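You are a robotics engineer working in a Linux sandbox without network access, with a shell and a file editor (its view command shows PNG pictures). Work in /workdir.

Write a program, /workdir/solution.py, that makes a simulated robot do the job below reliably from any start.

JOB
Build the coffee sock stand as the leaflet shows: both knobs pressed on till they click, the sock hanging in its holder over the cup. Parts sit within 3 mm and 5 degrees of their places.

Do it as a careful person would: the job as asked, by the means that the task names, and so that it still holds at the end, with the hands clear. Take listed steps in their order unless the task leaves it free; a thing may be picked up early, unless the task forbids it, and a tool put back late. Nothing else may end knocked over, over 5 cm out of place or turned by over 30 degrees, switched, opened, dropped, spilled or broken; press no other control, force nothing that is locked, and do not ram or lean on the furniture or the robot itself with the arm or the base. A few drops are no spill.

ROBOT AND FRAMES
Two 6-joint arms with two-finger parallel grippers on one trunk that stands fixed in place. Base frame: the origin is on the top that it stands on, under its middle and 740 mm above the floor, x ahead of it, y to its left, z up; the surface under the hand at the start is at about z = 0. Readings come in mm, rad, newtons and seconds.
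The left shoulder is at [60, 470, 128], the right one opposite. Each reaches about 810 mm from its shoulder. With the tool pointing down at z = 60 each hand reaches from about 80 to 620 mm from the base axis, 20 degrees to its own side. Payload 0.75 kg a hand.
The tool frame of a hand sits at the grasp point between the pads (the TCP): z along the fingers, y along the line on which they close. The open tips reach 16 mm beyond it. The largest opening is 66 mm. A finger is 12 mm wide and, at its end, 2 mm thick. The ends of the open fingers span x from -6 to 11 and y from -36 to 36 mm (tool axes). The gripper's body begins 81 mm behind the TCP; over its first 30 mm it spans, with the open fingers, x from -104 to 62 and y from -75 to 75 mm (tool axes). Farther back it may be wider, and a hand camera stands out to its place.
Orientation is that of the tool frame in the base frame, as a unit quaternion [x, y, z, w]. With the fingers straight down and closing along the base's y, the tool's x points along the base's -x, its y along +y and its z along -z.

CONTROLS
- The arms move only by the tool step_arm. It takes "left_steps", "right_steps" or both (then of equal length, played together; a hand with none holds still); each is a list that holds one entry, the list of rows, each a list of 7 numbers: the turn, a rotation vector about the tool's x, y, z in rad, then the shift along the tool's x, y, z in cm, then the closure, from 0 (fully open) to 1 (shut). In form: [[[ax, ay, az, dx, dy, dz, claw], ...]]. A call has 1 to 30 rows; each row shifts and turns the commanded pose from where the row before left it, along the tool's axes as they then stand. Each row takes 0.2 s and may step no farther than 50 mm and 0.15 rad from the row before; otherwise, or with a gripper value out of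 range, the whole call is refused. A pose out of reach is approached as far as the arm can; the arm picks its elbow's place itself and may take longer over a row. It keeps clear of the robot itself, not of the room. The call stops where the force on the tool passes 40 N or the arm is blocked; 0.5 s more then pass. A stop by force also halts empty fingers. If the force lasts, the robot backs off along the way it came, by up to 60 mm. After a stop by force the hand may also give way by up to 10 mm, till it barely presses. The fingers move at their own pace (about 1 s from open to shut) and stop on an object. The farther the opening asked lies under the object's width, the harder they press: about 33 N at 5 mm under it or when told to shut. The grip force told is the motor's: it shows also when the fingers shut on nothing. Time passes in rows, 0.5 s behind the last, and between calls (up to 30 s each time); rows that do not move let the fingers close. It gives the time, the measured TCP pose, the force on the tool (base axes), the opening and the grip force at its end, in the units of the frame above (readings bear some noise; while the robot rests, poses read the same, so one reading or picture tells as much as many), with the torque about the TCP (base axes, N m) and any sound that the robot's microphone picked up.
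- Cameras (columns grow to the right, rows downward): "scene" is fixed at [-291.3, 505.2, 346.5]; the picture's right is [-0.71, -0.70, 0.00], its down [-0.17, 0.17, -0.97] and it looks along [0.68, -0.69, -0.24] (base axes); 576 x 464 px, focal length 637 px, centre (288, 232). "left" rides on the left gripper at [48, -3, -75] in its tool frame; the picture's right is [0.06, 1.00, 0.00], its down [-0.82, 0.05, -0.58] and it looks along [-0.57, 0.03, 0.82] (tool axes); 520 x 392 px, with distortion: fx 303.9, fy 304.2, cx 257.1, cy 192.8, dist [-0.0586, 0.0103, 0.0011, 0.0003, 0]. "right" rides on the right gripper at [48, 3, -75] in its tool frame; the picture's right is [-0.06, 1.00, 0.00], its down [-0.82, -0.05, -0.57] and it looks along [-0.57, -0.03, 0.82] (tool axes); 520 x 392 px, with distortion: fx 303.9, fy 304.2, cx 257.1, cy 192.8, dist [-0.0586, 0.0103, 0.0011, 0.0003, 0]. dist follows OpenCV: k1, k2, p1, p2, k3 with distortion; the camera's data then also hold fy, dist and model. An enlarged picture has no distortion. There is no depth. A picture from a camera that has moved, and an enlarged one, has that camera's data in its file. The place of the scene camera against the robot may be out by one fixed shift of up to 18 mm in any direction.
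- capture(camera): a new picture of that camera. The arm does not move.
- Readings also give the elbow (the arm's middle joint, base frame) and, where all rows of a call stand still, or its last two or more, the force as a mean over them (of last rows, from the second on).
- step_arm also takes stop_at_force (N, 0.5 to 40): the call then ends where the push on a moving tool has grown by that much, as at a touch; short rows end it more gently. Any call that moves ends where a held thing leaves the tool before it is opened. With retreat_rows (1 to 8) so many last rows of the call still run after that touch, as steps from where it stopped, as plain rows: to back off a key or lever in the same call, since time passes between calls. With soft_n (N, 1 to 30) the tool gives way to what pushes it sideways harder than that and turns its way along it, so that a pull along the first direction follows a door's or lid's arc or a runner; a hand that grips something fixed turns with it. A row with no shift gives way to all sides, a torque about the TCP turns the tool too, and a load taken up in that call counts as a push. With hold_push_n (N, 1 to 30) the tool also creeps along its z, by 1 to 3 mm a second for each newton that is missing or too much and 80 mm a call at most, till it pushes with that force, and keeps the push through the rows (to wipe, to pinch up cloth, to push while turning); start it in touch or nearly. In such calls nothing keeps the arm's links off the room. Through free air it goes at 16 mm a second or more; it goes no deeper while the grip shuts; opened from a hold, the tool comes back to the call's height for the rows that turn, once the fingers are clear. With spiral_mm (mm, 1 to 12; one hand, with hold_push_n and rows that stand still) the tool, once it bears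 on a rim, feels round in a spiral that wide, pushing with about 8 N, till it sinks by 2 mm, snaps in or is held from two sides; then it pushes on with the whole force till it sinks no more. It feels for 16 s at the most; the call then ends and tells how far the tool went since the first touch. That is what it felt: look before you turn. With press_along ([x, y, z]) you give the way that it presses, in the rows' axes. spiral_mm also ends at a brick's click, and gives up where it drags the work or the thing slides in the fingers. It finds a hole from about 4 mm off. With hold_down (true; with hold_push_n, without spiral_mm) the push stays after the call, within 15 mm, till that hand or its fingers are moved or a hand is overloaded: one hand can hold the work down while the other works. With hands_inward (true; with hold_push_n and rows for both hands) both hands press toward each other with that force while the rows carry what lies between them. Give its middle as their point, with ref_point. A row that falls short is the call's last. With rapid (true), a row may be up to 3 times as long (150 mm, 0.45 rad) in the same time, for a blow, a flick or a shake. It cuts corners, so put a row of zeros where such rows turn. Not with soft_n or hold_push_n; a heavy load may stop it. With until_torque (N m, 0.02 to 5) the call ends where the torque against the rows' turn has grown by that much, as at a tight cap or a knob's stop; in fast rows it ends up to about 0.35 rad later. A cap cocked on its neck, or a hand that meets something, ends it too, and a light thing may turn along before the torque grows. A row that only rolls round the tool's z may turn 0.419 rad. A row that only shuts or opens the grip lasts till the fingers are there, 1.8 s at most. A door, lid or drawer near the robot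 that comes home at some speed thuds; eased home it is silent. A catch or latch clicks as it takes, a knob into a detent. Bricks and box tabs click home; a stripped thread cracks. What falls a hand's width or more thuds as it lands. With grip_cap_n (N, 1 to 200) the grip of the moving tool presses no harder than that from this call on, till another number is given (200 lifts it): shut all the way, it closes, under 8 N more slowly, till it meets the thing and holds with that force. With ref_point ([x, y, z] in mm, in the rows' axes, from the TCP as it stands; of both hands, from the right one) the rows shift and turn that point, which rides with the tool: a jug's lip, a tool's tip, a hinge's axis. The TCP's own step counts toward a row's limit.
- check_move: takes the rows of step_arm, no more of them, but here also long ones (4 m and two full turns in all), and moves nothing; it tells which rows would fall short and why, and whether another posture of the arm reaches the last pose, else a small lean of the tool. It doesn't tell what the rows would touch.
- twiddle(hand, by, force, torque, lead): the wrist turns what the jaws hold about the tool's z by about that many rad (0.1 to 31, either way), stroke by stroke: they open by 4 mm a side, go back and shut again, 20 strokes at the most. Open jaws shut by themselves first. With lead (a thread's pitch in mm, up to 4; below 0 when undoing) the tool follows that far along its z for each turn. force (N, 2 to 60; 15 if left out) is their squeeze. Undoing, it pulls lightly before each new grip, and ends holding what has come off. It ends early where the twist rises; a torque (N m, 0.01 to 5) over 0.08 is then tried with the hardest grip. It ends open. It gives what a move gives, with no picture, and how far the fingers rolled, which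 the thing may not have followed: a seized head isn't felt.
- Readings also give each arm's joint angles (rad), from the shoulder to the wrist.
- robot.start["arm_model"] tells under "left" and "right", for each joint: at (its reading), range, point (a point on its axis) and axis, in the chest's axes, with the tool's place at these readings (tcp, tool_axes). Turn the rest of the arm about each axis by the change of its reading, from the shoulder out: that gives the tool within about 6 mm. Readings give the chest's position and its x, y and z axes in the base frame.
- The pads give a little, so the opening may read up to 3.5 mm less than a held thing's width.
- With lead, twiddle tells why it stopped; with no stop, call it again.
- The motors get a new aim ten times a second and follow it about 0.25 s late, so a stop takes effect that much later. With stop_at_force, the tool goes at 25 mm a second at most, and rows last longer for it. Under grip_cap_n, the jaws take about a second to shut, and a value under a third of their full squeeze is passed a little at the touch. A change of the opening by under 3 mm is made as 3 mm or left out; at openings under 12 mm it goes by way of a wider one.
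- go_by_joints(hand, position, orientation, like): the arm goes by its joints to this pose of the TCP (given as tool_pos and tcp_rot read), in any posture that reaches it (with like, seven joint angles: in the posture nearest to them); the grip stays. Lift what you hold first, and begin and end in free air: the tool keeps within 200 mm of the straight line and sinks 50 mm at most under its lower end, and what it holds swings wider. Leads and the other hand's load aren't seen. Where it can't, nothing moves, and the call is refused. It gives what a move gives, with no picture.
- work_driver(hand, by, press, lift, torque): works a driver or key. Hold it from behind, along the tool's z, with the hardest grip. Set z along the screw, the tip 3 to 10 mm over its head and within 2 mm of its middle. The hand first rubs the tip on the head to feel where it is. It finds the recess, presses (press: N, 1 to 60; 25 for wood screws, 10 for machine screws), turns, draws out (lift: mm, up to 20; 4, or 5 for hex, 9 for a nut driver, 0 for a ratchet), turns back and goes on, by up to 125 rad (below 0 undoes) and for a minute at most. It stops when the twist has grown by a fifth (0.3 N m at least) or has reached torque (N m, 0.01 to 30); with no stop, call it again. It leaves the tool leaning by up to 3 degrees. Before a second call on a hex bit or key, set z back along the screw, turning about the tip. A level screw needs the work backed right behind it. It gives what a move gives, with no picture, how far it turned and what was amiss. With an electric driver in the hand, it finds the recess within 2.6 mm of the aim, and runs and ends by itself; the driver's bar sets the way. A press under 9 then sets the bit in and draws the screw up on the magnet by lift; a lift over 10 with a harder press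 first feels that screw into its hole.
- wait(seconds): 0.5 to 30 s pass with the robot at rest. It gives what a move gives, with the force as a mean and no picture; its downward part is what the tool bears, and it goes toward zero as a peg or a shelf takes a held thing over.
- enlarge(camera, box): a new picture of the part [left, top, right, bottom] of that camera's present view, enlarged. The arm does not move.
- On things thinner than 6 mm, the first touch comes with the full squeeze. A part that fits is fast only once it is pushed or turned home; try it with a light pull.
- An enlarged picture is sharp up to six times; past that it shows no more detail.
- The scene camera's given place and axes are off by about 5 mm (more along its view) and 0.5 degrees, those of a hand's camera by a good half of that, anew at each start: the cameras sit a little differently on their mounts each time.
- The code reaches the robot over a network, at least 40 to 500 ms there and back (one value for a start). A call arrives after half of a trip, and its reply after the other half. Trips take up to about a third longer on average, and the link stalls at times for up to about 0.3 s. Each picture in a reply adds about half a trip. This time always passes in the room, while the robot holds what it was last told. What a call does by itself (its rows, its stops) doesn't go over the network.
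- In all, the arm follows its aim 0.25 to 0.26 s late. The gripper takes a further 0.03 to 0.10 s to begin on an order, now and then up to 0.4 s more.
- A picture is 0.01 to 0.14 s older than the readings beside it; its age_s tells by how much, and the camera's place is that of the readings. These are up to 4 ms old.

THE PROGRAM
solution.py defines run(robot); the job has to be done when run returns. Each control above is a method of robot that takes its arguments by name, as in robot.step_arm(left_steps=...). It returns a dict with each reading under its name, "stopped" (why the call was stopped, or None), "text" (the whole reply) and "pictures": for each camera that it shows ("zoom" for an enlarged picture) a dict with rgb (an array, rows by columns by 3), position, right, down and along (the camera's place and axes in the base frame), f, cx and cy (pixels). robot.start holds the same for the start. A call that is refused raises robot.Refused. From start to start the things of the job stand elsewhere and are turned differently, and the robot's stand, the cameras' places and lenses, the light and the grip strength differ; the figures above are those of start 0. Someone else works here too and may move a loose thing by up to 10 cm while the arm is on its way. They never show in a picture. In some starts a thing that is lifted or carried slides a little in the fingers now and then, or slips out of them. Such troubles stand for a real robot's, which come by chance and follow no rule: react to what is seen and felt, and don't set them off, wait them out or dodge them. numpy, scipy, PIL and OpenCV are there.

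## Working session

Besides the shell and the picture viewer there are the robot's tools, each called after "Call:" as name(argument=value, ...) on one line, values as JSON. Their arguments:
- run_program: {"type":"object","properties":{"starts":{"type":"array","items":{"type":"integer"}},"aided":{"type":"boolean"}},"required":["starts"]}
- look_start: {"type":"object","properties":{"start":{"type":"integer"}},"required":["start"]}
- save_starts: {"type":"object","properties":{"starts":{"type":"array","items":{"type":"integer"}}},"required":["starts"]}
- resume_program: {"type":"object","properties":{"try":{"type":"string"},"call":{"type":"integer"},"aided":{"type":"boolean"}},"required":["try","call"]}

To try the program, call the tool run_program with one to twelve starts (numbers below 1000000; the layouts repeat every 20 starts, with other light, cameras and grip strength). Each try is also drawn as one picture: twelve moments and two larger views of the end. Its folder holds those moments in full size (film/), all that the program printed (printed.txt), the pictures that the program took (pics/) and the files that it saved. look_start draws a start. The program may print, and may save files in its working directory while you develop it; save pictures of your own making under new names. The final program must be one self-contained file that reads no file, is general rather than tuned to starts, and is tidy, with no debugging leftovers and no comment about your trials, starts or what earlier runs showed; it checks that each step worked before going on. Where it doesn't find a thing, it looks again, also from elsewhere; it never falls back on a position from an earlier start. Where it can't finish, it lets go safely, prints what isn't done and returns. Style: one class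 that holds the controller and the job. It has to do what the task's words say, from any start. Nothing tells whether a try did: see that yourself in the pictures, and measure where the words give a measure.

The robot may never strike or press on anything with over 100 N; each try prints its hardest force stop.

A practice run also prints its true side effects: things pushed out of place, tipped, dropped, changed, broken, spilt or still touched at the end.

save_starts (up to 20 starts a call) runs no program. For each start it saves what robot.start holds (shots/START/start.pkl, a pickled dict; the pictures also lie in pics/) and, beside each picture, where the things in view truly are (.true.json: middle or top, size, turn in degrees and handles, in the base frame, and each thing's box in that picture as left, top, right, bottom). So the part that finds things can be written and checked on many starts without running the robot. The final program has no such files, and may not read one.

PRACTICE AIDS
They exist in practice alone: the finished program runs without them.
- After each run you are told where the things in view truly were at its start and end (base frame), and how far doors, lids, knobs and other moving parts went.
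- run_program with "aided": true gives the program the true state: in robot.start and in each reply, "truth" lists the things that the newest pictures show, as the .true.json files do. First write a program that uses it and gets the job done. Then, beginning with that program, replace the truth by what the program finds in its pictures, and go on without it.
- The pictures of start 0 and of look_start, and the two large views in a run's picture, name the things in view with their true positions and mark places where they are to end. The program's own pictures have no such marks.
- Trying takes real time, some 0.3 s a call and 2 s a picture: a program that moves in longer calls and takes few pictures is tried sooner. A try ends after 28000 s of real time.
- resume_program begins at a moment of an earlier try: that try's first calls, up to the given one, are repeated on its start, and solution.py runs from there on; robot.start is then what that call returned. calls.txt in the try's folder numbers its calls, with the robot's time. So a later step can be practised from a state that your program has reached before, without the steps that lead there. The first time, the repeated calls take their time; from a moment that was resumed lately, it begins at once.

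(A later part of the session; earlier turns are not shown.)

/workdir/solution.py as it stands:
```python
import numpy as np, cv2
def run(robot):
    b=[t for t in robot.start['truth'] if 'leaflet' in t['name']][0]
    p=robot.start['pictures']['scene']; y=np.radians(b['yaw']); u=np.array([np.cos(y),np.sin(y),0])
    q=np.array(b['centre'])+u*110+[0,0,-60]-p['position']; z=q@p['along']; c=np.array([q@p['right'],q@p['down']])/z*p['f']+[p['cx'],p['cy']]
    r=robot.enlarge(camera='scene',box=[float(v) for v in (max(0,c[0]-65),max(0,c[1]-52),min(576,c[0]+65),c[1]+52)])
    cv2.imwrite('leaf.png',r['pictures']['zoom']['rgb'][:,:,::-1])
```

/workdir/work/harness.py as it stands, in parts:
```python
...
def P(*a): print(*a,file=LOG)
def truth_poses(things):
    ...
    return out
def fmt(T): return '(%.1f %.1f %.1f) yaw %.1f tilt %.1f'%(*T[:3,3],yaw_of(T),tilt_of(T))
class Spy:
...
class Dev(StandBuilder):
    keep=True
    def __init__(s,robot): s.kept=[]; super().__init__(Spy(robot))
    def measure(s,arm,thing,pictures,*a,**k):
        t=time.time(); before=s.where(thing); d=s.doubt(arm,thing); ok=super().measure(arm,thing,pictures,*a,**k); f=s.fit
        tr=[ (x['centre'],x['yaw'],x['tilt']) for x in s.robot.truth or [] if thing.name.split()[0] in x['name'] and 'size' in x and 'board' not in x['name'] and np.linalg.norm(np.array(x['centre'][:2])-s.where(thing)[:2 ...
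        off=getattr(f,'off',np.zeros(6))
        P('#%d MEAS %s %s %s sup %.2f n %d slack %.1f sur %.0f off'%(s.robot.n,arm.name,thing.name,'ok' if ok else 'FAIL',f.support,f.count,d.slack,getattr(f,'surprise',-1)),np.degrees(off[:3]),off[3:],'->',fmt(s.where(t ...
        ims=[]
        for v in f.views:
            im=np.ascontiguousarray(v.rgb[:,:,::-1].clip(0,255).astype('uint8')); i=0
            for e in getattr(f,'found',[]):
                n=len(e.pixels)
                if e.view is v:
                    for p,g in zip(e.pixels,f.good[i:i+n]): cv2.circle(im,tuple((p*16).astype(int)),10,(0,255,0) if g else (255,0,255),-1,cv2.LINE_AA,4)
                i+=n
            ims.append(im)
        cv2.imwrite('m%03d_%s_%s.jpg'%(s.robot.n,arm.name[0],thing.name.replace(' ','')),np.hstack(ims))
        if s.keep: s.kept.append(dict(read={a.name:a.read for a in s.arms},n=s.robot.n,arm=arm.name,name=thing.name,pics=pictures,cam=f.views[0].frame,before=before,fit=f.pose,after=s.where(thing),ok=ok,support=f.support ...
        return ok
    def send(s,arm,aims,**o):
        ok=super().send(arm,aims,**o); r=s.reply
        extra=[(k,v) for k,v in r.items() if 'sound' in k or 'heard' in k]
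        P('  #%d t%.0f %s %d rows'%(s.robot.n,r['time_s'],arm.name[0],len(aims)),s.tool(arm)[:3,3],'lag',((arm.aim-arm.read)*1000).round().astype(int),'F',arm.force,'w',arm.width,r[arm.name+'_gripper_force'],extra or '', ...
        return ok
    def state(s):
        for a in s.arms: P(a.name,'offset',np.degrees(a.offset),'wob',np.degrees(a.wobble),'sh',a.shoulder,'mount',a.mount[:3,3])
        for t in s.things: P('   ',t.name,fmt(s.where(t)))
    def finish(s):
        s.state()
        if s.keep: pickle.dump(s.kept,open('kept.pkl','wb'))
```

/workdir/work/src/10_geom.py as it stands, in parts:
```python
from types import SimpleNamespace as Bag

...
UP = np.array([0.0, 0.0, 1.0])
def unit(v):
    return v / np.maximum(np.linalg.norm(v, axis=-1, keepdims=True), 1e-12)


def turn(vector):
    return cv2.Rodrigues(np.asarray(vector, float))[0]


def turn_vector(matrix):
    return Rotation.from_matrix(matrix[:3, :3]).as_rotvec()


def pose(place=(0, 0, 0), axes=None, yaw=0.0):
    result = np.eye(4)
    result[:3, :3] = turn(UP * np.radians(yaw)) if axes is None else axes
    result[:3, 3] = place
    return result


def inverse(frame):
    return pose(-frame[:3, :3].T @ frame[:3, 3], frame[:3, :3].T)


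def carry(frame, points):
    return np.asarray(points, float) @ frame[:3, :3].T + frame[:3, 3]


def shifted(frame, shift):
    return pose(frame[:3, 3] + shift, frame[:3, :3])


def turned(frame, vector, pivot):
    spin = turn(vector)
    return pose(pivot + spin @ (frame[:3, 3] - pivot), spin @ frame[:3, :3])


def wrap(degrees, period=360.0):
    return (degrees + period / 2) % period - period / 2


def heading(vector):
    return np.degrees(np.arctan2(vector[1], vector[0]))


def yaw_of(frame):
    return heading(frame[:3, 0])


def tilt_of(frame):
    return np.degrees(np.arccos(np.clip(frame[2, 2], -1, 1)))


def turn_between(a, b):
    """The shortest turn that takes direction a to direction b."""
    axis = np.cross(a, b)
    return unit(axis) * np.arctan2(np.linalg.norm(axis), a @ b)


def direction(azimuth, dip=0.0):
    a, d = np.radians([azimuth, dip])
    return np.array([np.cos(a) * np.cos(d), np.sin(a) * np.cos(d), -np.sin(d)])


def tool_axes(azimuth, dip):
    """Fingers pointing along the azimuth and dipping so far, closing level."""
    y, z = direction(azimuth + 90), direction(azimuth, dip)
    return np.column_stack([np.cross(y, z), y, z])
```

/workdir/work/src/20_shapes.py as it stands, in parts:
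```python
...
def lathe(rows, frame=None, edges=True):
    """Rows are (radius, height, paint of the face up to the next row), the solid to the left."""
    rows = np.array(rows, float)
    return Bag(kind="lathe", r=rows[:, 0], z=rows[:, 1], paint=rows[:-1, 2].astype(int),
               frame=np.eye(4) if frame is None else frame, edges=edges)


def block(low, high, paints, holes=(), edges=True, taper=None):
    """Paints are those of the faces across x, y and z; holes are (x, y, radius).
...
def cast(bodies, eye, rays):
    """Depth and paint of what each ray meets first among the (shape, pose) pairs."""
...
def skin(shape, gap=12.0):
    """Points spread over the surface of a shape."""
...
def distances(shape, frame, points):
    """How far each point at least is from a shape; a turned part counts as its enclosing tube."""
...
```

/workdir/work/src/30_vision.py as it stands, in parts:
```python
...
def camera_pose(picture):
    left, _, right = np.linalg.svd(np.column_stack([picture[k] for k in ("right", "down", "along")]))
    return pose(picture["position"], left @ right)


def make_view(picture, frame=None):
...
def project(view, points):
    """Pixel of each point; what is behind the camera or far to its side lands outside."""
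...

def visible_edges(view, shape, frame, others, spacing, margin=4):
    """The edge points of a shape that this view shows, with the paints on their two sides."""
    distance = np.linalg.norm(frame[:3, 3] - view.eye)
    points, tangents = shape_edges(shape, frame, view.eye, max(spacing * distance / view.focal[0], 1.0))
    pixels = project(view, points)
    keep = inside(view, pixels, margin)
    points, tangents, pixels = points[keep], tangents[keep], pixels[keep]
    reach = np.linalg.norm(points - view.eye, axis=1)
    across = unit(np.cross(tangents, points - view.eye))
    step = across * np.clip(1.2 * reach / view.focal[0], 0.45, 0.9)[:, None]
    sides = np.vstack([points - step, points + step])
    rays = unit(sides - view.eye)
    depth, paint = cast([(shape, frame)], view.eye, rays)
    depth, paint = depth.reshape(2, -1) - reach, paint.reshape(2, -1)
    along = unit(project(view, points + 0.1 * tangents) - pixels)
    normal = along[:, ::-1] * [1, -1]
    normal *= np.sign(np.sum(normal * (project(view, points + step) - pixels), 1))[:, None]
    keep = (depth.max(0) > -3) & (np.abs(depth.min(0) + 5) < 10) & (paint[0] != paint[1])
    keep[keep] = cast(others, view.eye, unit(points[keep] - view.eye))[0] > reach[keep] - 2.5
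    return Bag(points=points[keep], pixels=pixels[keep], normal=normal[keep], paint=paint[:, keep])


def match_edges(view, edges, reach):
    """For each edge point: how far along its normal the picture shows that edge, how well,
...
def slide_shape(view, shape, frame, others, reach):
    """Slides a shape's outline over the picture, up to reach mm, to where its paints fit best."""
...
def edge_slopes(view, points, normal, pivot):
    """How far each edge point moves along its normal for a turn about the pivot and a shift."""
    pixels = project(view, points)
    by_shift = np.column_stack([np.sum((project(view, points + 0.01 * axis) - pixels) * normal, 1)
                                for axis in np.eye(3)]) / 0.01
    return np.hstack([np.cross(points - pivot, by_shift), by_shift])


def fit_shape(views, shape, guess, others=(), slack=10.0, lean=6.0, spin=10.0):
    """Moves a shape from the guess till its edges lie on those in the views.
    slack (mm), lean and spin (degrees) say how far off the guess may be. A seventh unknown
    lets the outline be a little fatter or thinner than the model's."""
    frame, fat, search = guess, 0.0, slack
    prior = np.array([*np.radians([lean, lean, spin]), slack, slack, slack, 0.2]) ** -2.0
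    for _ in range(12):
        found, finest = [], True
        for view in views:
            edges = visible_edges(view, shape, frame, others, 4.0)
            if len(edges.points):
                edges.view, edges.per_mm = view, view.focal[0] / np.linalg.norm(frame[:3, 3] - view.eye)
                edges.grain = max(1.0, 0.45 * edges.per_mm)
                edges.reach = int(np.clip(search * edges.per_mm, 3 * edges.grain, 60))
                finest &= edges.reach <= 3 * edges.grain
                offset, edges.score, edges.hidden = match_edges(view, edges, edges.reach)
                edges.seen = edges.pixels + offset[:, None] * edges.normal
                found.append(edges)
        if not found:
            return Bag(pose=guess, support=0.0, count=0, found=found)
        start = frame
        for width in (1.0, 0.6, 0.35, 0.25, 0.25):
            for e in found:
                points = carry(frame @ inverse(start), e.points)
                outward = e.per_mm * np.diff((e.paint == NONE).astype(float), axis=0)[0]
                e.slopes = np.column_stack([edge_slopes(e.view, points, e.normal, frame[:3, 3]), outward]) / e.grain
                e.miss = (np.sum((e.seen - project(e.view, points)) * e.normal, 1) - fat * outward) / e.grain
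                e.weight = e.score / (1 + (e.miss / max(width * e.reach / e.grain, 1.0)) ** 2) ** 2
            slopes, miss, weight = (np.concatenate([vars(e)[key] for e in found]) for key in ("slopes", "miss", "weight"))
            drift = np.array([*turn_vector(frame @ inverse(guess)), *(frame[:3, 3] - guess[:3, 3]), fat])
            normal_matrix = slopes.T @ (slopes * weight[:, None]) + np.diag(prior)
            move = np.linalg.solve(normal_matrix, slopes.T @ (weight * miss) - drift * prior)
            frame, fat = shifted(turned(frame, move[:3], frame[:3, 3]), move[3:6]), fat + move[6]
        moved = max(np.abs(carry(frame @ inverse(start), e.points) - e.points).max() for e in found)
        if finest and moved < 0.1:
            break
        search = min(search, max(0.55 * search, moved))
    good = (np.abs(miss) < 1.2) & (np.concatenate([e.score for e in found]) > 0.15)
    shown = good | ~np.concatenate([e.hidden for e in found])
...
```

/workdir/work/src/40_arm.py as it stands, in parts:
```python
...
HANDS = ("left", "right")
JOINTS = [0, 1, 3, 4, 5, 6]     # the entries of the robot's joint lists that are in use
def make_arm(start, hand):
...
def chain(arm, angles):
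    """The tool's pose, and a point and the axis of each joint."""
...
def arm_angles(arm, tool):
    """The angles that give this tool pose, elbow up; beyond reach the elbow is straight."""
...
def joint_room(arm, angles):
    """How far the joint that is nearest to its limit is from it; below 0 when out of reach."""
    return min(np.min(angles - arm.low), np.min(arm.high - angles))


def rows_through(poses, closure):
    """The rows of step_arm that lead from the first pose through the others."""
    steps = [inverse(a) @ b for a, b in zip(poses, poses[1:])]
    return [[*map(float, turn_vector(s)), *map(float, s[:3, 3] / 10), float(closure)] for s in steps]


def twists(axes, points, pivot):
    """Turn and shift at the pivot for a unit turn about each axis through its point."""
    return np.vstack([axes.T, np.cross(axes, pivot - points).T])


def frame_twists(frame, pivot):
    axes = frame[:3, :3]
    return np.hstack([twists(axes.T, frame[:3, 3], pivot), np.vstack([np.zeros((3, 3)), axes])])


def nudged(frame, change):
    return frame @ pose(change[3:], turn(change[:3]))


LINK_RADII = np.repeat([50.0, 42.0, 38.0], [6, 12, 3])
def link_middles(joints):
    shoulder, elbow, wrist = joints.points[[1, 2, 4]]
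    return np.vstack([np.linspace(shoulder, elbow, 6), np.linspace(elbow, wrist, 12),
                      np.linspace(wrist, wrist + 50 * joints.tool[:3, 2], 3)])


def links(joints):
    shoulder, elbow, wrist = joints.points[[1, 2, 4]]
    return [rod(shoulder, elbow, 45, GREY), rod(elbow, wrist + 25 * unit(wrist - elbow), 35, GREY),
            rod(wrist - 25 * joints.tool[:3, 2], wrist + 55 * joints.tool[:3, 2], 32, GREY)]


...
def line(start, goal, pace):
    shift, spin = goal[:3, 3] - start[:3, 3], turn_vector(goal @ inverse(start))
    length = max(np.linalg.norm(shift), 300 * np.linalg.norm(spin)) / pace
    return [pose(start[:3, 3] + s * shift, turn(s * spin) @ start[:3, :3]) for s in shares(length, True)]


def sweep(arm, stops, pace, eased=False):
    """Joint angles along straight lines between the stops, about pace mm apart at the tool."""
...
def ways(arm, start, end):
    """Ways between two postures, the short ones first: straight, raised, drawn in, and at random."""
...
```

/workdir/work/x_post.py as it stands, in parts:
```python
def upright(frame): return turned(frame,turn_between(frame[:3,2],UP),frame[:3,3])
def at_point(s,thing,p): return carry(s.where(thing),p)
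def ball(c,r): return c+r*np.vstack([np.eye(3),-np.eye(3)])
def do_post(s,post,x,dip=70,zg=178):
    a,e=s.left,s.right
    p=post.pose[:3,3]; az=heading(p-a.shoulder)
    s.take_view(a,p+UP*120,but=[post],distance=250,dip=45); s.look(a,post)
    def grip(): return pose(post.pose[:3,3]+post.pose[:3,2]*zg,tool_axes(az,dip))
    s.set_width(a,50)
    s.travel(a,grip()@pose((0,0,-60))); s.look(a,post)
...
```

View /workdir/work/g.png

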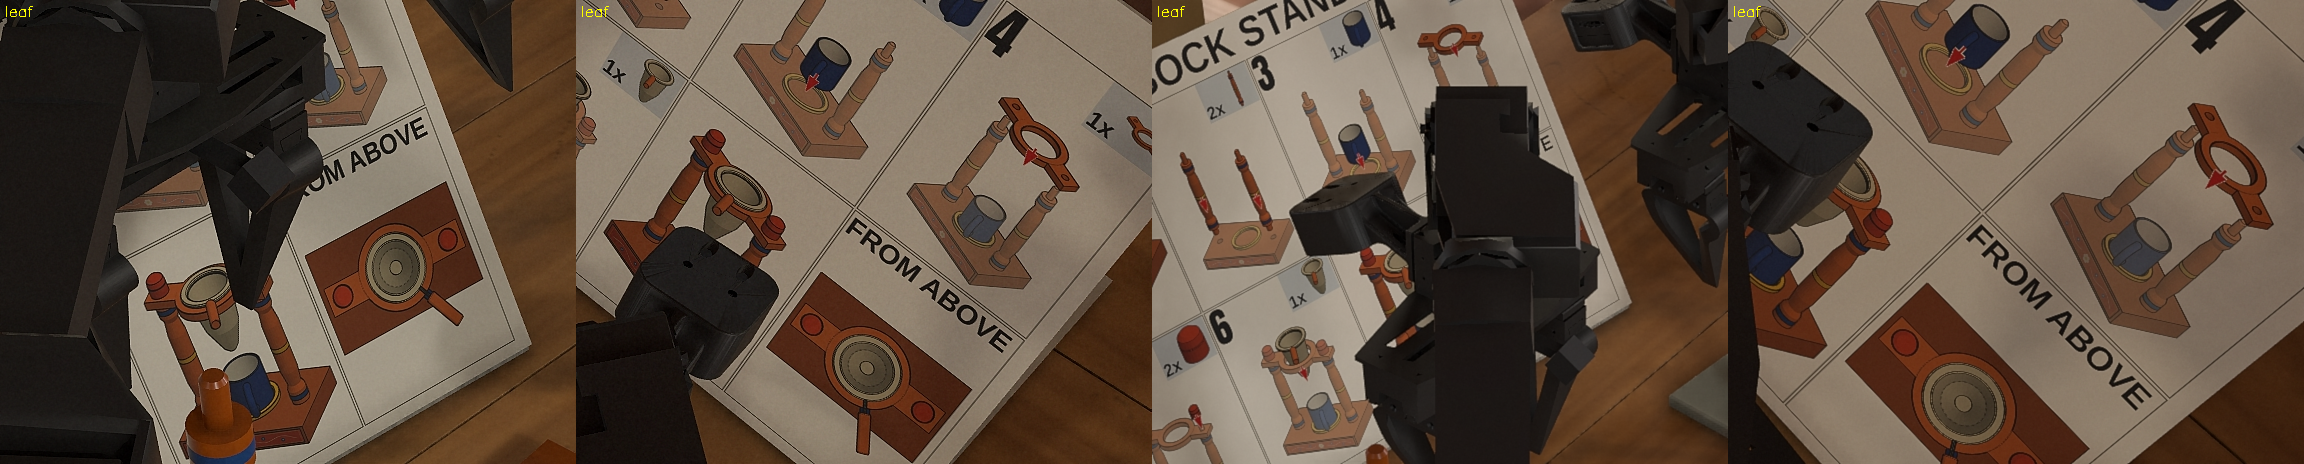

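```bash
cd /workdir/work; cat > src/25_parts.py <<'EOF'
# The kit. Each part's origin is in the middle of the face that it rests on when built in.
SPAN = 75.0             # from the middle of the base or the holder to a hole
BASE_TOP = 30.0
POST_SHOULDER = 175.0
PIN = 25.0
TENON = 18.0
HOLDER_THICK = 12.0
BOARD_TOP = 10.0
HANDLE_TURN = -65.0     # how the leaflet turns both handles from the line of the posts


def band(radius, low, high, paint):
    return [(radius, low - 0.01, paint), (radius + 0.2, low, paint), (radius + 0.2, high, paint),
            (radius, high + 0.01, ORANGE)]


POST = [lathe([(0, -TENON, ORANGE), (5.4, -TENON, ORANGE), (6.9, 1.7 - TENON, ORANGE), (6.9, 0, ORANGE)]),
        lathe([(0, 0, ORANGE), (13, 0, ORANGE), *band(13, 7, 14.1, BLUE), (13, 19.3, ORANGE), (9.7, 27.6, ORANGE),
               (12.5, 51, ORANGE), *band(12.5, 84.4, 91.6, YELLOW), (12.5, 124, ORANGE), (9.7, 147.4, ORANGE),
               (13, 155.8, ORANGE), *band(13, 161.3, 168.4, BLUE), (13, 175, ORANGE), (0, 175, ORANGE)]),
        lathe([(5.8, 175, ORANGE), (5.8, 197, ORANGE), (4, 200, ORANGE), (0, 200, ORANGE)])]
BASE = [block((-99.5, -59.4, 1.5), (99.5, 59.4, BASE_TOP), (BROWN, SIDE, BROWN), [(-SPAN, 0, 7.1), (SPAN, 0, 7.1)]),
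        lathe([(38.15, 30, YELLOW), (38.15, 35.4, YELLOW), (37.5, 36.1, YELLOW), (31.6, 36.1, YELLOW),
               (30.4, 34.9, YELLOW), (30.4, 30, YELLOW)]),
        *(lathe([(7.1, 30, DARK), (7.1, 10, DARK), (0, 10, DARK)], pose((x, 0, 0))) for x in (-SPAN, SPAN))]
HOLDER = [lathe([(34.1, 0.2, ORANGE), (48.6, 0.2, ORANGE), (48.6, 11.3, ORANGE), (48.1, 11.8, ORANGE),
                 (35.6, 11.8, ORANGE), (34.1, 10.3, ORANGE), (34.1, 0.2, ORANGE)]),
          block((44, -16.4, 0.2), (93.5, 16.4, 11.8), ORANGE, [(SPAN, 0, 7)]),
          block((-93.5, -16.4, 0.2), (-44, 16.4, 11.8), ORANGE, [(-SPAN, 0, 7)]),
          *(lathe([(7, 11.8, NONE), (7, 0.2, NONE)], pose((x, 0, 0))) for x in (-SPAN, SPAN))]
KNOB = [lathe([(0, 0, RED), (13, 0, RED), (13, 15, RED), (12, 22.1, RED), (8.2, 25.5, RED), (0, 27.3, RED)])]
EAR = [(28, 0, 49.9), (41, 0, 48.1), (51, 0, 45.3), (57.5, 0, 38.2), (59, 0, 30.6),
       (57.5, 0, 23), (51, 0, 16), (41, 0, 13.1), (28, 0, 11.4)]
CUP = [lathe([(0, 0, ENAMEL), (26, 0, ENAMEL), (29, 3, ENAMEL), (29, 57.2, ENAMEL), (28.2, 58, ENAMEL),
              (26.5, 58, ENAMEL), (26, 57.4, LINING), (26, 3, LINING), (0, 3, LINING)]),
       *(rod(a, b, 5.1, ENAMEL) for a, b in zip(EAR, EAR[1:]))]
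SOCK = [lathe([(0, -97, CLOTH), (5, -97, CLOTH), (13.6, -80, CLOTH), (25.8, -45, CLOTH), (29.5, 0, LINING),
               (27.6, 0, LINING), (23.8, -45, LINING), (0, -90, LINING)]),
        lathe([(27.6, 0, CLOTH), (36.3, 0, CLOTH), (38, 1.7, CLOTH), (38, 4.3, CLOTH), (36.3, 6, CLOTH),
               (31, 6, CLOTH), (27.6, 2.6, LINING), (27.6, 0, LINING)]),
        lathe([(0, 0, ORANGE), (5, 0, ORANGE), (6, 1, ORANGE), (6.9, 47, ORANGE), (5.9, 48, ORANGE), (0, 48, ORANGE)],
              pose((53, 0, 11.4), turn([0, np.pi / 2, 0])))]

# What the parts come on, and the room.
SOCKET = [lathe([(13.8, -20, TAN), (13.8, 0, TAN), (0, 0, TAN)])]
RAILS = [block((x - 7, -32, -10), (x + 7, 32, 0), TAN) for x in (-58, 58)]
CAN = [lathe([(37.5, -100, STEEL), (37.5, 0, STEEL), (35, 0, STEEL), (35, -100, STEEL)])]
POST_BOARD = [block((-100, -100, 0), (100, 100, BOARD_TOP), BOARD)]
SOCK_BOARD = [block((-110, -110, 0), (110, 110, BOARD_TOP), BOARD)]
TABLE = [block((-500, -900, -50), (1000, 900, 0), NONE)]
MAST = [rod((0, 0, 0), (0, 0, 900), 50, NONE)]
LEAFLET = [block((0, -500, 0), (250, 500, 280), NONE, taper=((120, -500), (250, 500)))]

# The gripper, in tool axes.
OPEN_WIDTH = 66.0
PALM = [block((-20, -75, -112), (20, 75, -81), GREY), block((-34, -75, -114), (34, 75, -100), GREY),
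        block((-36, -18, -150), (20, 18, -114), GREY), block((20, -12, -95), (63, 12, -73), GREY),
        block((-107, -22, -150), (-36, 22, -103), GREY)]


def fingers(width):
    def span(side, inner, outer):
        return sorted([side * (width / 2 + inner), side * (width / 2 + outer)])

    tips, roots = [], []
    for side in (-1, 1):
        (a, b), (c, d) = span(side, 7, 29), span(side, -0.5, 1)
        tips.append(block((-26.9, a, -50), (22.1, b, 16), GREY, taper=((-1.3, c), (8.7, d))))
        roots.append(block((-28, a, -81), (28, b, -50), GREY, edges=False))
    return tips + roots


def grasp(point, axes, bite, cost=0.0):
    """A hold with the finger tips reaching bite mm past this point of a part."""
    return Bag(pose=pose(point, axes) @ pose((-2.5, 0, bite - 16)), cost=cost)


AROUND = range(0, 360, 15)

# width: the opening on the part; opening: the one to go for it; lift: how far it has to rise to
# come free; entry: how far over its place it first meets what takes it; spins: turns that look alike.
KINDS = {
    "base": Bag(shape=BASE, width=7.5, opening=28.0, lift=4.0, spins=(0, 180),
                grasps=[grasp(34.3 * direction(a) + 33 * UP, tool_axes(a + side, 90), 2.5)
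                        for a in AROUND for side in (-90, 90)]),
    "post": Bag(shape=POST, width=26.0, opening=50.0, lift=TENON + 25, entry=TENON, spins=AROUND,
                grasps=[grasp(165 * UP, tool_axes(a, dip), 9, abs(dip - 55) / 30)
                        for a in AROUND for dip in (70, 55, 40, 25)]),
    "cup": Bag(shape=CUP, width=58.0, opening=OPEN_WIDTH, lift=35.0, entry=6.0, spins=(0,),
               grasps=[grasp(42 * UP, tool_axes(a + side, dip), 10, abs(a) / 60)
                       for a in range(-45, 46, 15) for side in (0, 180) for dip in (35, 45, 55, 70, 90)]),
    "holder": Bag(shape=HOLDER, width=14.5, opening=34.0, lift=30.0, entry=PIN, spins=(0, 180),
                  grasps=[grasp(41.4 * direction(a + half) + 6 * UP, tool_axes(a + side, dip), bite, (7 - bite) / 2)
                          for a in (38, 55, 72, 90, 108, 125, 142) for half in (0, 180) for side in (-90, 90)
                          for dip in (105, 90, 75, 60, 45) for bite in (7, 2)]),
    "knob": Bag(shape=KNOB, width=26.0, opening=44.0, lift=30.0, entry=PIN - HOLDER_THICK, spins=AROUND,
                grasps=[grasp(10 * UP, tool_axes(a, dip), 4, abs(dip - 60) / 40)
                        for a in AROUND for dip in (90, 75, 60, 45)]),
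    "sock": Bag(shape=SOCK, width=12.5, opening=36.0, lift=125.0, entry=97.0, spins=(0,),
                grasps=[grasp((68, 0, 11.4), turn([np.radians(roll), 0, 0]) @ tool_axes(a, dip), 9, abs(roll) / 60)
                        for a in (0, 180) for dip in (50, 65, 80, 95, 110) for roll in range(-45, 46, 15)]),
}


EOF
python - <<'EOF'
s=open('src/30_vision.py').read()
a=s.index("            if len(edges.points):\n                edges.view"); b=s.index("            slopes, miss, weight =")
s=s[:a]+'''            if len(edges.points):
                per_mm = view.focal[0] / np.linalg.norm(edges.points - view.eye, axis=1)
                edges.view, edges.grain = view, np.maximum(1.0, 0.45 * per_mm)
                edges.outward = per_mm * np.diff((edges.paint == NONE).astype(float), axis=0)[0]
                edges.slopes = np.column_stack([edge_slopes(view, edges.points, edges.normal, frame[:3, 3]),
                                                edges.outward]) / edges.grain[:, None]
                least = 3 * np.median(edges.grain)
                edges.reach = int(np.clip(search * np.median(per_mm), least, 60))
                finest &= edges.reach <= least
                offset, edges.score, edges.hidden = match_edges(view, edges, edges.reach)
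                edges.seen = edges.pixels + offset[:, None] * edges.normal
                found.append(edges)
        if not found:
            return Bag(pose=guess, support=0.0, count=0, found=found)
        start = frame
        for width in (1.0, 0.6, 0.35, 0.25, 0.25):
            for e in found:
                pixels = project(e.view, carry(frame @ inverse(start), e.points))
                e.miss = (np.sum((e.seen - pixels) * e.normal, 1) - fat * e.outward) / e.grain
                e.weight = e.score / (1 + (e.miss / np.maximum(width * e.reach / e.grain, 1.0)) ** 2) ** 2
'''+s[b:]
s=s.replace("""def visible_edges(view, shape, frame, others, spacing, margin=4):
    \"\"\"The edge points of a shape that this view shows, with the paints on their two sides.\"\"\"
    distance""","""def visible_edges(view, shape, frame, others, spacing, margin=4):
    \"\"\"The edge points of a shape that this view shows, with the paints on their two sides.\"\"\"
    distance""")
open('src/30_vision.py','w').write(s)

s=open('src/40_arm.py').read()
s=s.replace("def rows_through",'''def strain(arm, tool):
    """How awkward a tool pose is: joints near their limits, a stretched elbow, a twisted forearm."""
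    angles = arm_angles(arm, tool)
    room = np.minimum(angles - arm.low, arm.high - angles)
    if room.min() < 0.03:
        return np.inf
    return (3 * np.sum(np.maximum(1 - room / 0.3, 0) ** 2) + 4 * max(0.0, 1.2 - angles[2]) ** 2
            + 0.7 * angles[3] ** 2 + 0.05 * angles[5] ** 2)


def rows_through''',1)
open('src/40_arm.py','w').write(s)

s=open('src/10_geom.py').read()
s=s.replace("from types import SimpleNamespace as Bag","from itertools import combinations\nfrom types import SimpleNamespace as Bag")
s=s.replace("def direction(",'''def upright(frame):
    return turned(frame, turn_between(frame[:3, 2], UP), frame[:3, 3])


def around(point, radius):
    return point + radius * np.vstack([np.eye(3), -np.eye(3)])


def direction(''')
open('src/10_geom.py','w').write(s)
EOF
cat > src/50_core.py <<'EOF'
# ---------------------------------------------------------------------------
# The controller and the job
# ---------------------------------------------------------------------------

FRICTION = np.array([2.0, 9.0, 5.0, 3.0, 3.0, 4.0]) / 1000     # half of each joint's dead band, rad
JERK = np.array([0.9, 3.0, 1.5, 1.5, 1.5, 2.0]) / 1000         # how far off a joint stops, rad
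OFFSET = np.radians([0.8, 0.8, 0.8, 3.0, 1.5, 3.0])            # how far off a joint may read
WOBBLE = np.radians([0.08, 0.12, 0.12, 0.35, 0.25, 0.35])      # and how much that changes as it moves


class StandBuilder:
    """One Kalman filter holds the errors of both arms' joints and cameras and the poses of all
    things; every look at a thing improves them all. Moves are planned on that model.
    A step that goes wrong raises RuntimeError."""

    def __init__(self, robot):
        self.robot = robot
        self.cover = np.zeros((0, 0))
        self.things = []
        self.floors, self.fixtures = [(TABLE, np.eye(4))], [(MAST, np.eye(4))]
        self.left, self.right = self.arms = [make_arm(robot.start, hand) for hand in HANDS]
        self.note(robot.start)
        for arm in self.arms:
            picture = robot.start["pictures"][arm.name]
            read = pose(robot.start[f"{arm.name}_tool_pos"],
                        Rotation.from_quat(robot.start[f"{arm.name}_tcp_rot"]).as_matrix())
            arm.mount, arm.lens = inverse(read) @ camera_pose(picture), picture
            arm.aim, arm.side, arm.closure = arm.read.copy(), np.zeros(6), 0.0
            arm.offset, arm.wobble, arm.load = np.zeros(6), np.zeros(6), None
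            arm.offset_at, arm.wobble_at = self.claim(OFFSET), self.claim(WOBBLE)
            arm.shoulder_at, arm.mount_at = self.claim([3.0] * 3), self.claim([0.005] * 3 + [2.5] * 3)
            inward = -np.sign(arm.shoulder[1]) * 45
            arm.rest = pose(arm.shoulder + 230 * direction(inward) + 200 * UP, tool_axes(inward, 80))

    # ----- what is known -----

    def claim(self, spreads):
        """Adds unknowns to the filter and gives their place in it."""
        size = len(self.cover)
        self.cover = block_diag(self.cover, np.diag(np.square(spreads)))
        return slice(size, len(self.cover))

    def add(self, name, frame):
        thing = Bag(name=name, **vars(KINDS[name]), skin=skin(KINDS[name].shape), at=self.claim([0.0] * 6), seat=None)
        self.things.append(thing)
        self.suppose(thing, frame)
        return thing

    def suppose(self, thing, frame, arm=None, slack=20.0, height=1.0, lean=0.3, spin=15.0):
        """Forgets what was seen of a thing and takes it to be about there, in that hand or at rest."""
        thing.arm, thing.pose = arm, inverse(self.tool(arm)) @ frame if arm else frame
        self.cover[thing.at, :] = self.cover[:, thing.at] = 0
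        self.loosen(thing, slack, height, lean, spin)

    def loosen(self, thing, slack, height, lean, spin):
        """Allows for a thing having moved by about so much: mm across and up, degrees of lean and spin."""
        frame = self.where(thing)
        back = np.linalg.inv(frame_twists(frame, self.tool(thing.arm)[:3, 3] if thing.arm else frame[:3, 3]))
        own = back * [*np.radians([lean, lean, spin]), slack, slack, height]
        self.cover[thing.at, thing.at] += own @ own.T

    def angles(self, arm):
        return arm.read + arm.offset + arm.wobble

    def tool(self, arm):
        return chain(arm, self.angles(arm)).tool

    def where(self, thing):
        return self.tool(thing.arm) @ thing.pose if thing.arm else thing.pose

    def outline(self, thing):
        return carry(self.where(thing), thing.skin)

    def other(self, arm):
        return self.right if arm is self.left else self.left

    def slopes(self, arm, thing):
        """How each unknown turns and shifts the thing as this hand's camera sees it."""
        frame = self.where(thing)
        pivot, slopes = frame[:3, 3], np.zeros((6, len(self.cover)))
        if thing.at:
            slopes[:, thing.at] = frame_twists(frame, pivot)
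        slopes[:, arm.mount_at] = -frame_twists(self.tool(arm) @ arm.mount, pivot)
        for mover, sign in ((arm, -1), (thing.arm, 1)):
            if mover:
                joints = chain(mover, self.angles(mover))
                for at in (mover.offset_at, mover.wobble_at):
                    slopes[:, at] += sign * twists(joints.axes, joints.points, pivot)
                slopes[3:, mover.shoulder_at] += sign * np.eye(3)
        return slopes

    def learn(self, arm, thing, fit):
        """Takes a fit into the filter, unless it lies too far from what was expected."""
        frame, slopes = self.where(thing), self.slopes(arm, thing)
        middle = np.vstack([edges.points for edges in fit.found]).mean(0)
        sight = middle - (self.tool(arm) @ arm.mount)[:3, 3]
        lever = frame_twists(pose(middle), frame[:3, 3])
        bias = block_diag(np.eye(3) * 0.004 ** 2, np.eye(3) * 0.15 ** 2 + np.outer(sight, sight) * 0.007 ** 2)
        miss = np.concatenate([turn_vector(fit.pose @ inverse(frame)), fit.pose[:3, 3] - frame[:3, 3]])
        spread = slopes @ self.cover @ slopes.T + fit.cover + lever @ bias @ lever.T
        fit.surprise, fit.off = miss @ np.linalg.solve(spread, miss), miss
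        if fit.surprise > 35:
            return False
        gain = np.linalg.solve(spread, slopes @ self.cover).T
        self.cover = self.cover - gain @ spread @ gain.T
        change = gain @ miss
        for each in self.arms:
            each.offset = each.offset + change[each.offset_at]
            each.wobble = each.wobble + change[each.wobble_at]
            each.shoulder = each.shoulder + change[each.shoulder_at]
            each.mount = nudged(each.mount, change[each.mount_at])
        for each in self.things:
            each.pose = nudged(each.pose, change[each.at])
        return True

    def shake(self, arm, amount):
        """Lets the changing part of an arm's errors fade from memory."""
        kept, at = np.exp(-amount), arm.wobble_at
        arm.wobble = arm.wobble * kept
        self.cover[at, :] *= kept
        self.cover[:, at] *= kept
        self.cover[at, at] += np.diag((1 - kept ** 2) * WOBBLE ** 2)

    def bodies(self, but=()):
        """Shape and pose of all that stands on the floors, except these things and arms."""
        skipped = {id(each) for each in but}
        bodies = self.fixtures + [(each.shape, self.where(each)) for each in self.things if id(each) not in skipped]
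        for arm in self.arms:
            if id(arm) not in skipped:
                joints = chain(arm, self.angles(arm))
                bodies += [(PALM + fingers(arm.width), joints.tool), (links(joints), np.eye(4))]
        return bodies

    # ----- looking -----

    def picture(self, arm, points=None):
        """A picture from the hand's camera, enlarged on these points where that gains anything."""
        if points is not None:
            whole = make_view(arm.lens, self.tool(arm) @ arm.mount)
            pixels = np.clip(project(whole, points), 0, whole.size)
            sharpest = whole.focal[0] / np.linalg.norm(points.mean(0) - whole.eye) / 3.5
            size = whole.size * max(1 / 6, sharpest, *((np.ptp(pixels, axis=0) + 10) / whole.size))
            if size[0] < 0.8 * whole.size[0]:
                corner = np.clip((pixels.min(0) + pixels.max(0) - size) / 2, 0.5, whole.size - size - 0.5)
                box = [float(v) for v in (*corner, *(corner + size))]
                return self.robot.enlarge(camera=arm.name, box=box)["pictures"]["zoom"]
        return self.robot.capture(camera=arm.name)["pictures"][arm.name]

    def doubt(self, arm, thing):
        """How far the thing may lean, be turned and be shifted from where this camera expects it."""
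        slopes = self.slopes(arm, thing)
        spread = 3 * np.sqrt(np.diag(slopes @ self.cover @ slopes.T))
        return Bag(lean=np.degrees(spread[:2].max()) + 1, spin=np.degrees(spread[2]) + 1, slack=spread[3:].max() + 1)

    def measure(self, arm, thing, pictures, needed=0.45):
        """Fits a thing in pictures that this hand has just taken; true if it is there."""
        views = [make_view(picture, self.tool(arm) @ arm.mount) for picture in pictures]
        others = self.bodies([thing] if thing.at else self.arms)
        doubt, guess = self.doubt(arm, thing), self.where(thing)
        fit = fit_shape(views, thing.shape, guess, others, min(doubt.slack, 6), doubt.lean, doubt.spin)
        if doubt.slack > 4 and fit.support < 0.8:
            guess = slide_shape(views[0], thing.shape, guess, others, min(doubt.slack, 60))[1]
            guess = fit_shape(views, thing.shape, guess, others, 6, doubt.lean, doubt.spin).pose
            second = fit_shape(views, thing.shape, guess, others, min(doubt.slack, 6), doubt.lean, doubt.spin)
            fit = max(fit, second, key=lambda each: each.support * each.count)
        fit.views, self.fit = views, fit
        return fit.support > needed and fit.count > 20 and self.learn(arm, thing, fit)

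    def follow(self, arm, thing, pictures):
        """Measures a thing; if it is not where it was, allows for its having moved a little."""
        if self.measure(arm, thing, pictures):
            return True
        known = self.cover.copy()
        self.loosen(thing, *((4, 4, 6, 6) if thing.arm else (6, 1, 1, 6)))
        if self.measure(arm, thing, pictures, 0.6):
            return True
        self.cover = known
        return False

    def look(self, arm, thing):
        """Takes an enlarged picture of a thing and measures it."""
        points = around(self.outline(thing)[:, None], self.doubt(arm, thing).slack + 5).reshape(-1, 3)
        return self.follow(arm, thing, [self.picture(arm, points)])

    def measure_fingers(self, arm, picture):
        """The fingers in a picture tell how the camera sits on the hand."""
        own = Bag(name="fingers", shape=fingers(arm.width), pose=np.eye(4), arm=arm, at=None)
        return self.measure(arm, own, [picture])

    # ----- moving -----

    def note(self, reply):
        for arm in self.arms:
            arm.read = arm.zero + arm.sense * np.array(reply[f"{arm.name}_joint angles"])[JOINTS]
            arm.width = max(reply[f"{arm.name}_gripper_width"], 0.0)
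            arm.force = np.array(reply[f"{arm.name}_contact_force"], float)
        self.reply = reply

    def send(self, arm, aims, **options):
        """Runs the arm through these aims for its joints."""
        for first in range(0, len(aims), 30):
            part, before = aims[first:first + 30], arm.read
            rows = rows_through([chain(arm, aim).tool for aim in (arm.aim, *part)], arm.closure)
            self.note(self.robot.step_arm(**{f"{arm.name}_steps": [rows]}, **options))
            self.shake(arm, 0.02 + 2 * np.linalg.norm(arm.read - before))
            arm.aim = part[-1]
            if self.reply["stopped"]:
                arm.aim, arm.side = arm.read.copy(), np.zeros(6)
                raise RuntimeError(f"the {arm.name} arm was stopped: {self.reply['stopped']}")

    def steer(self, arm, path):
        """Follows a path of true joint angles, each joint's aim leading by its friction."""
        aims, aim, last = [], arm.aim, self.angles(arm)
        for angles in path:
            side = np.clip(arm.side + (angles - last) / 0.0015, -1, 1)
            aim = aim + angles - last + FRICTION * (side - arm.side)
            aims.append(aim)
            last, arm.side = angles, side
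        self.send(arm, aims + aims[-1:])

    def glide(self, arm, goal, pace=15.0):
        """Moves the tool on a straight line, by about pace mm a row."""
        path = [arm_angles(arm, frame) for frame in line(self.tool(arm), goal, pace)]
        if min(joint_room(arm, angles) for angles in path) < -0.09:
            raise RuntimeError(f"the {arm.name} hand does not reach there")
        self.steer(arm, path)

    def settle(self, arm, goal, points=((0, 0, 0),), hovering=False):
        """Brings these points of the tool to their places at the goal, by as few joints as will do,
        for each one sticks and slips. A hovering tool is only lined up for its shoulder to lower it."""
        for _ in range(10):
            now = self.angles(arm)
            angles = np.where(np.arange(6) == 1, arm_angles(arm, goal), now) if hovering else now
            joints = chain(arm, angles)
            spots, share = carry(joints.tool, points), len(points) ** -0.5
            miss = np.concatenate([share * (carry(goal, points) - spots).ravel(),
                                   30 * turn_vector(goal @ inverse(joints.tool))])
            slopes = np.vstack([*(share * twists(joints.axes, joints.points, spot)[3:] for spot in spots),
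                                30 * joints.axes.T])
            moves = []
            for used in (list(each) for count in range(7) for each in combinations(range(6), count)):
                move = np.zeros(6)
                move[used] = np.linalg.lstsq(slopes[:, used], miss, rcond=None)[0]
                left, move[1] = miss - slopes @ move, 0 if hovering else move[1]
                jerk = JERK * (move != 0) + 0.2 * FRICTION * (move * arm.side < 0)
                moves.append((left @ left + np.sum((slopes * jerk) ** 2), move))
            move = min(moves, key=lambda each: each[0])[1]
            if not move.any():
                return
            self.steer(arm, sweep(arm, [now, now + move], 6.0))

    def sink(self, arm, depth, spare):
        """Lowers the tool by its shoulder alone, the aim running ahead by spare mm at most."""
        bottom = self.tool(arm)[2, 3] - depth
        while depth > 1 and spare > 0:
            now, step = self.angles(arm), min(depth + 0.5, 6.0)
            lever = np.linalg.norm((self.tool(arm)[:3, 3] - arm.shoulder)[:2])
            self.steer(arm, [now + np.eye(6)[1] * share * step / lever for share in (0.33, 0.67, 1)])
            spare -= step - (depth - (self.tool(arm)[2, 3] - bottom))
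            depth = self.tool(arm)[2, 3] - bottom

    def relax(self, arm):
        """Takes back whatever push the arm has built up."""
        lead = np.clip(arm.aim - arm.read, -FRICTION, FRICTION)
        arm.side = lead / FRICTION
        self.send(arm, list(np.linspace(arm.aim, arm.read + lead, 4)[1:]))

    def set_width(self, arm, width):
        arm.closure = float(np.clip(1 - width / OPEN_WIDTH, 0, 1))
        self.send(arm, [arm.aim] * 7)

    def gaps(self, arm, path, width=None, load=None, but=()):
        """The least gaps of the arm, with a load (thing, pose in the hand), to the floors and to all else."""
        points = skin(PALM + fingers(arm.width if width is None else width))
        margins = np.clip(0.1 * (5 - points[:, 2]), 0, 8)
        if load:
            points = np.vstack([points, carry(load[1], load[0].skin)])
            margins, but = np.concatenate([margins, np.zeros(len(load[0].skin))]), [*but, load[0]]
        swept = []
        for angles in path:
            joints = chain(arm, angles)
            swept += [carry(joints.tool, points), link_middles(joints)]
        swept, margins = np.vstack(swept), np.tile(np.concatenate([margins, LINK_RADII]), len(path))
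        return [min(np.min(distances(shape, frame, swept) - margins) for shape, frame in bodies)
                for bodies in (self.floors, self.bodies([arm, *but]))]

    def travel(self, arm, goal):
        """Takes the tool to a pose by a way that keeps clear of everything."""
        load = (arm.load, arm.load.pose) if arm.load else None
        start, end = self.angles(arm), arm_angles(arm, goal)
        needed = min(21.0, *self.gaps(arm, [start, end], load=load)) - 1
        for share in (1.0, 0.5):
            for stops in ways(arm, start, end):
                if min(self.gaps(arm, sweep(arm, stops, 20.0), load=load)) >= min(needed, share * needed):
                    return self.steer(arm, sweep(arm, stops, 25.0, eased=True))
        raise RuntimeError(f"the {arm.name} arm finds no free way")

    def take_view(self, arm, points, but=(), distance=230.0, dip=50.0, aside=0.0, keep_off=20.0):
        """Brings the hand's camera to where it sees these points about so."""
        spot, points = (points.min(0) + points.max(0)) / 2, points[::1 + len(points) // 60]
        ahead = heading(spot - arm.shoulder) + aside
        others, best = self.bodies([arm, *but]), (np.inf, None)
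        choices = [(abs(aside) / 60 + abs(steeper) / 20 + 2 * np.log(farther), aside, steeper, farther)
                   for aside in range(-120, 121, 15) for steeper in (0, -10, 10, -20, 20) for farther in (1, 1.2, 1.5)]
        for cost, aside, steeper, farther in sorted(choices):
            if cost >= best[0]:
                break
            axes = tool_axes(ahead + aside, dip + steeper + 27)
            eye = spot - distance * farther * direction(ahead + aside, dip + steeper)
            tool = pose(eye - axes @ arm.mount[:3, 3], axes)
            angles = arm_angles(arm, tool)
            if joint_room(arm, angles) < 0.05:
                continue
            depth = cast([*others, (fingers(arm.width), tool)], eye, unit(points - eye))[0]
            cost += 5 * np.mean(depth < np.linalg.norm(points - eye, axis=1) - 3)
            if cost < best[0] and min(self.gaps(arm, [angles])) > keep_off:
                best = cost, tool
        if best[1] is None:
            raise RuntimeError(f"the {arm.name} hand finds no place to look from")
        self.travel(arm, best[1])

EOF
cat > src/70_hands.py <<'EOF'
    # ----- taking and setting down -----

    def plan(self, thing, start, goals, arms=None, entry=0.0):
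        """The easiest arm, grasp and goal for taking a thing from the start to one of the goals."""
        known = {}

        def once(rate, arm, tool, rise):
            key = (rate, arm.name, rise, (tool.round(2) + 0.0).tobytes())
            if key not in known:
                known[key] = rate(arm, tool, rise)
            return known[key]

        def stops(tool, rise):
            return [tool, shifted(tool, rise * UP), tool @ pose((0, 0, -STAND_OFF))]

        def effort(arm, tool, rise):
            return strain(arm, tool) + 0.2 * sum(strain(arm, stop) for stop in stops(tool, rise)[1:])

        def risk(arm, tool, rise):
            path = [arm_angles(arm, stop) for stop in (*stops(tool, rise), tool @ pose((0, 0, -STAND_OFF / 2)))]
            floor, rest = self.gaps(arm, path, thing.opening, but=[thing, self.other(arm)])
            return np.inf if min(floor, rest) < 0.3 else 6 * max(0.0, 1 - rest / 15) ** 2

        choices = []
        for arm in arms or self.arms:
            for hold in thing.grasps:
                take = (arm, start @ hold.pose, thing.lift)
                if once(effort, *take) < np.inf:
                    for goal in goals:
                        put = (arm, goal @ hold.pose, entry + HOVER)
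                        choices.append((hold.cost + 0.6 * once(effort, *take) + once(effort, *put), take, put, hold, goal))
        best = Bag(cost=np.inf)
        for cost, take, put, hold, goal in sorted(choices, key=lambda each: each[0]):
            if cost >= best.cost:
                break
            cost += once(risk, *take)
            if cost < best.cost and cost + once(risk, *put) < best.cost:
                best = Bag(cost=cost + once(risk, *put), arm=take[0], hold=hold.pose, goal=goal)
        return best

    def take(self, arm, thing, hold):
        """Grips a thing and lifts it free."""
        self.set_width(arm, thing.opening)
        expected = thing.pose
        self.travel(arm, thing.pose @ hold @ pose((0, 0, -STAND_OFF)))
        if not self.look(arm, thing) or np.abs(self.outline(thing) - carry(expected, thing.skin)).max() > 15:
            raise RuntimeError(f"the {thing.name} is no longer where it was")
        self.glide(arm, thing.pose @ hold @ pose((0, 0, -22)))
        if not self.look(arm, thing):
            raise RuntimeError(f"the {thing.name} is no longer where it was")
        self.settle(arm, thing.pose @ hold @ pose((0, 0, -18)))
        self.glide(arm, thing.pose @ hold @ pose((0, 0, -2)), 5)
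        self.settle(arm, thing.pose @ hold)
        self.set_width(arm, 0)
        if abs(arm.width - thing.width) > 4:
            raise RuntimeError(f"the fingers missed the {thing.name}")
        self.relax(arm)
        held = inverse(self.tool(arm)) @ thing.pose
        held[1, 3] -= carry(held, hold[:3, 3])[1]
        self.suppose(thing, self.tool(arm) @ held, arm, slack=1.5, height=1.5, lean=2, spin=3)
        arm.load, top = thing, shifted(self.tool(arm), thing.lift * UP)
        self.glide(arm, top, 8)
        if self.tool(arm)[2, 3] < top[2, 3] - 5:
            self.glide(arm, top, 8)
        self.check_hold(arm)

    def check_hold(self, arm):
        """Measures how the load sits in the hand."""
        thing = arm.load
        if abs(arm.width - thing.width) > 7:
            raise RuntimeError(f"the {thing.name} has slipped out of the fingers")
        self.loosen(thing, 0.3, 0.3, 0.3, 0.3)
        return self.look(arm, thing)

    def let_go(self, arm, frame):
        """Opens the fingers on a load that now rests there, and draws the hand back."""
        thing, arm.load = arm.load, None
        self.relax(arm)
        self.suppose(thing, frame, slack=1.5, height=1.0, lean=0.7, spin=3)
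        self.set_width(arm, thing.opening)
        self.glide(arm, self.tool(arm) @ pose((0, 0, -STAND_OFF)), 10)

EOF
cat > src/80_job.py <<'EOF'
    # ----- the job -----

    def place(self, seat):
        """Where a part is to rest: its place on the base, shifted as the parts under it are."""
        base = upright(self.base.pose)
        goal = base @ seat.pose
        for under in seat.on:
            if under.seat:
                level = UP * (seat.pose[2, 3] - under.seat.pose[2, 3])
                goal = shifted(goal, (carry(under.pose, level) - carry(base @ under.seat.pose, level)) / len(seat.on))
        return goal

    def misfit(self, thing, seat):
        """How far a thing is beside and over its place (mm), and how far it leans and is turned (degrees)."""
        off = inverse(self.place(seat)) @ self.where(thing)
        spin = 0.0 if thing.spins is AROUND else abs(wrap(yaw_of(off), 360 / len(thing.spins)))
        return Bag(beside=np.hypot(off[0, 3], off[1, 3]), over=off[2, 3], lean=tilt_of(off), spin=spin)

    def watch(self, arm, things, points):
        picture = self.picture(arm, points)
        return [self.follow(arm, thing, [picture]) for thing in things]

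    def seat_load(self, arm, seat, spin):
        """Lines the load up over its place, with the other hand looking on, and lowers it in."""
        thing, eye = arm.load, self.other(arm)

        def goal(height):
            place = self.place(seat) @ pose(yaw=spin)
            return shifted(place, height * UP) @ inverse(thing.pose)

        def keys():
            return carry(thing.pose, seat.keys)

        def zone():
            return around(carry(self.place(seat), seat.keys)[:, None] + 0.7 * thing.entry * UP, 40).reshape(-1, 3)

        self.travel(arm, goal(thing.entry + HOVER))
        self.check_hold(arm)
        self.take_view(eye, zone(), [thing, *seat.on], seat.distance, seat.dip, keep_off=35)
        for attempt in range(8):
            self.watch(arm, seat.on, None)
            self.watch(eye, [*seat.on, thing], zone())
            self.glide(arm, goal(thing.entry + 9), 5)
            for _ in range(3):
                self.settle(arm, goal(thing.entry), keys(), hovering=True)
                before = carry(self.where(thing), seat.keys)
                self.watch(eye, [thing], zone())
                if np.abs(carry(self.where(thing), seat.keys) - before)[:, :2].max() < 0.5:
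                    break
            self.sink(arm, self.misfit(thing, seat).over - thing.entry + 6, 9)
            self.loosen(thing, 0.3, 1.0, 0.3, 0.3)
            self.watch(eye, [thing], zone())
            if self.misfit(thing, seat).over < thing.entry - 3:
                break
            self.relax(arm)
            self.glide(arm, goal(thing.entry + HOVER), 8)
            self.check_hold(arm)
        else:
            raise RuntimeError(f"the {thing.name} does not go into its place")
        self.glide(arm, goal(1), 4)
        self.sink(arm, self.misfit(thing, seat).over + 1.5, 5)
        self.watch(eye, [thing], zone())
        self.let_go(arm, self.place(seat) @ pose(yaw=spin))
        thing.seat = seat
        self.watch(eye, [thing], zone())
        self.travel(eye, eye.rest)

    def install(self, thing, seat):
        arm = min(self.arms, key=lambda each: np.linalg.norm(thing.pose[:3, 3] - each.shoulder))
        self.take_view(arm, self.outline(thing), [thing])
        self.look(arm, thing)
        goals = [self.place(seat) @ pose(yaw=spin) for spin in thing.spins]
        plan = self.plan(thing, thing.pose, goals, entry=thing.entry)
        if plan.cost == np.inf:
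            raise RuntimeError(f"no way to take the {thing.name} to its place")
        spin = yaw_of(inverse(self.place(seat)) @ plan.goal)
        self.take(plan.arm, thing, plan.hold)
        self.seat_load(plan.arm, seat, spin)
        self.travel(plan.arm, plan.arm.rest)

    def seats(self):
        """The leaflet's steps after the base: each part with its place on the base and what it rests on."""
        def seat(place, on, keys=((0, 0, 0),), yaw=0.0, distance=220.0, dip=35.0):
            return Bag(pose=pose(place, yaw=yaw), on=on, keys=np.array(keys, float), distance=distance, dip=dip)

        top, ends = BASE_TOP + POST_SHOULDER, (SPAN, -SPAN)
        return [*((post, seat((x, 0, BASE_TOP), [self.base], [(0, 0, -TENON)])) for post, x in zip(self.posts, ends)),
                (self.cup, seat((0, 0, BASE_TOP), [self.base], yaw=HANDLE_TURN)),
                (self.holder, seat((0, 0, top), self.posts, [(x, 0, 0) for x in ends], distance=260, dip=25)),
                *((knob, seat((x, 0, top + HOLDER_THICK), [post], distance=200, dip=20))
                  for knob, post, x in zip(self.knobs, self.posts, ends)),
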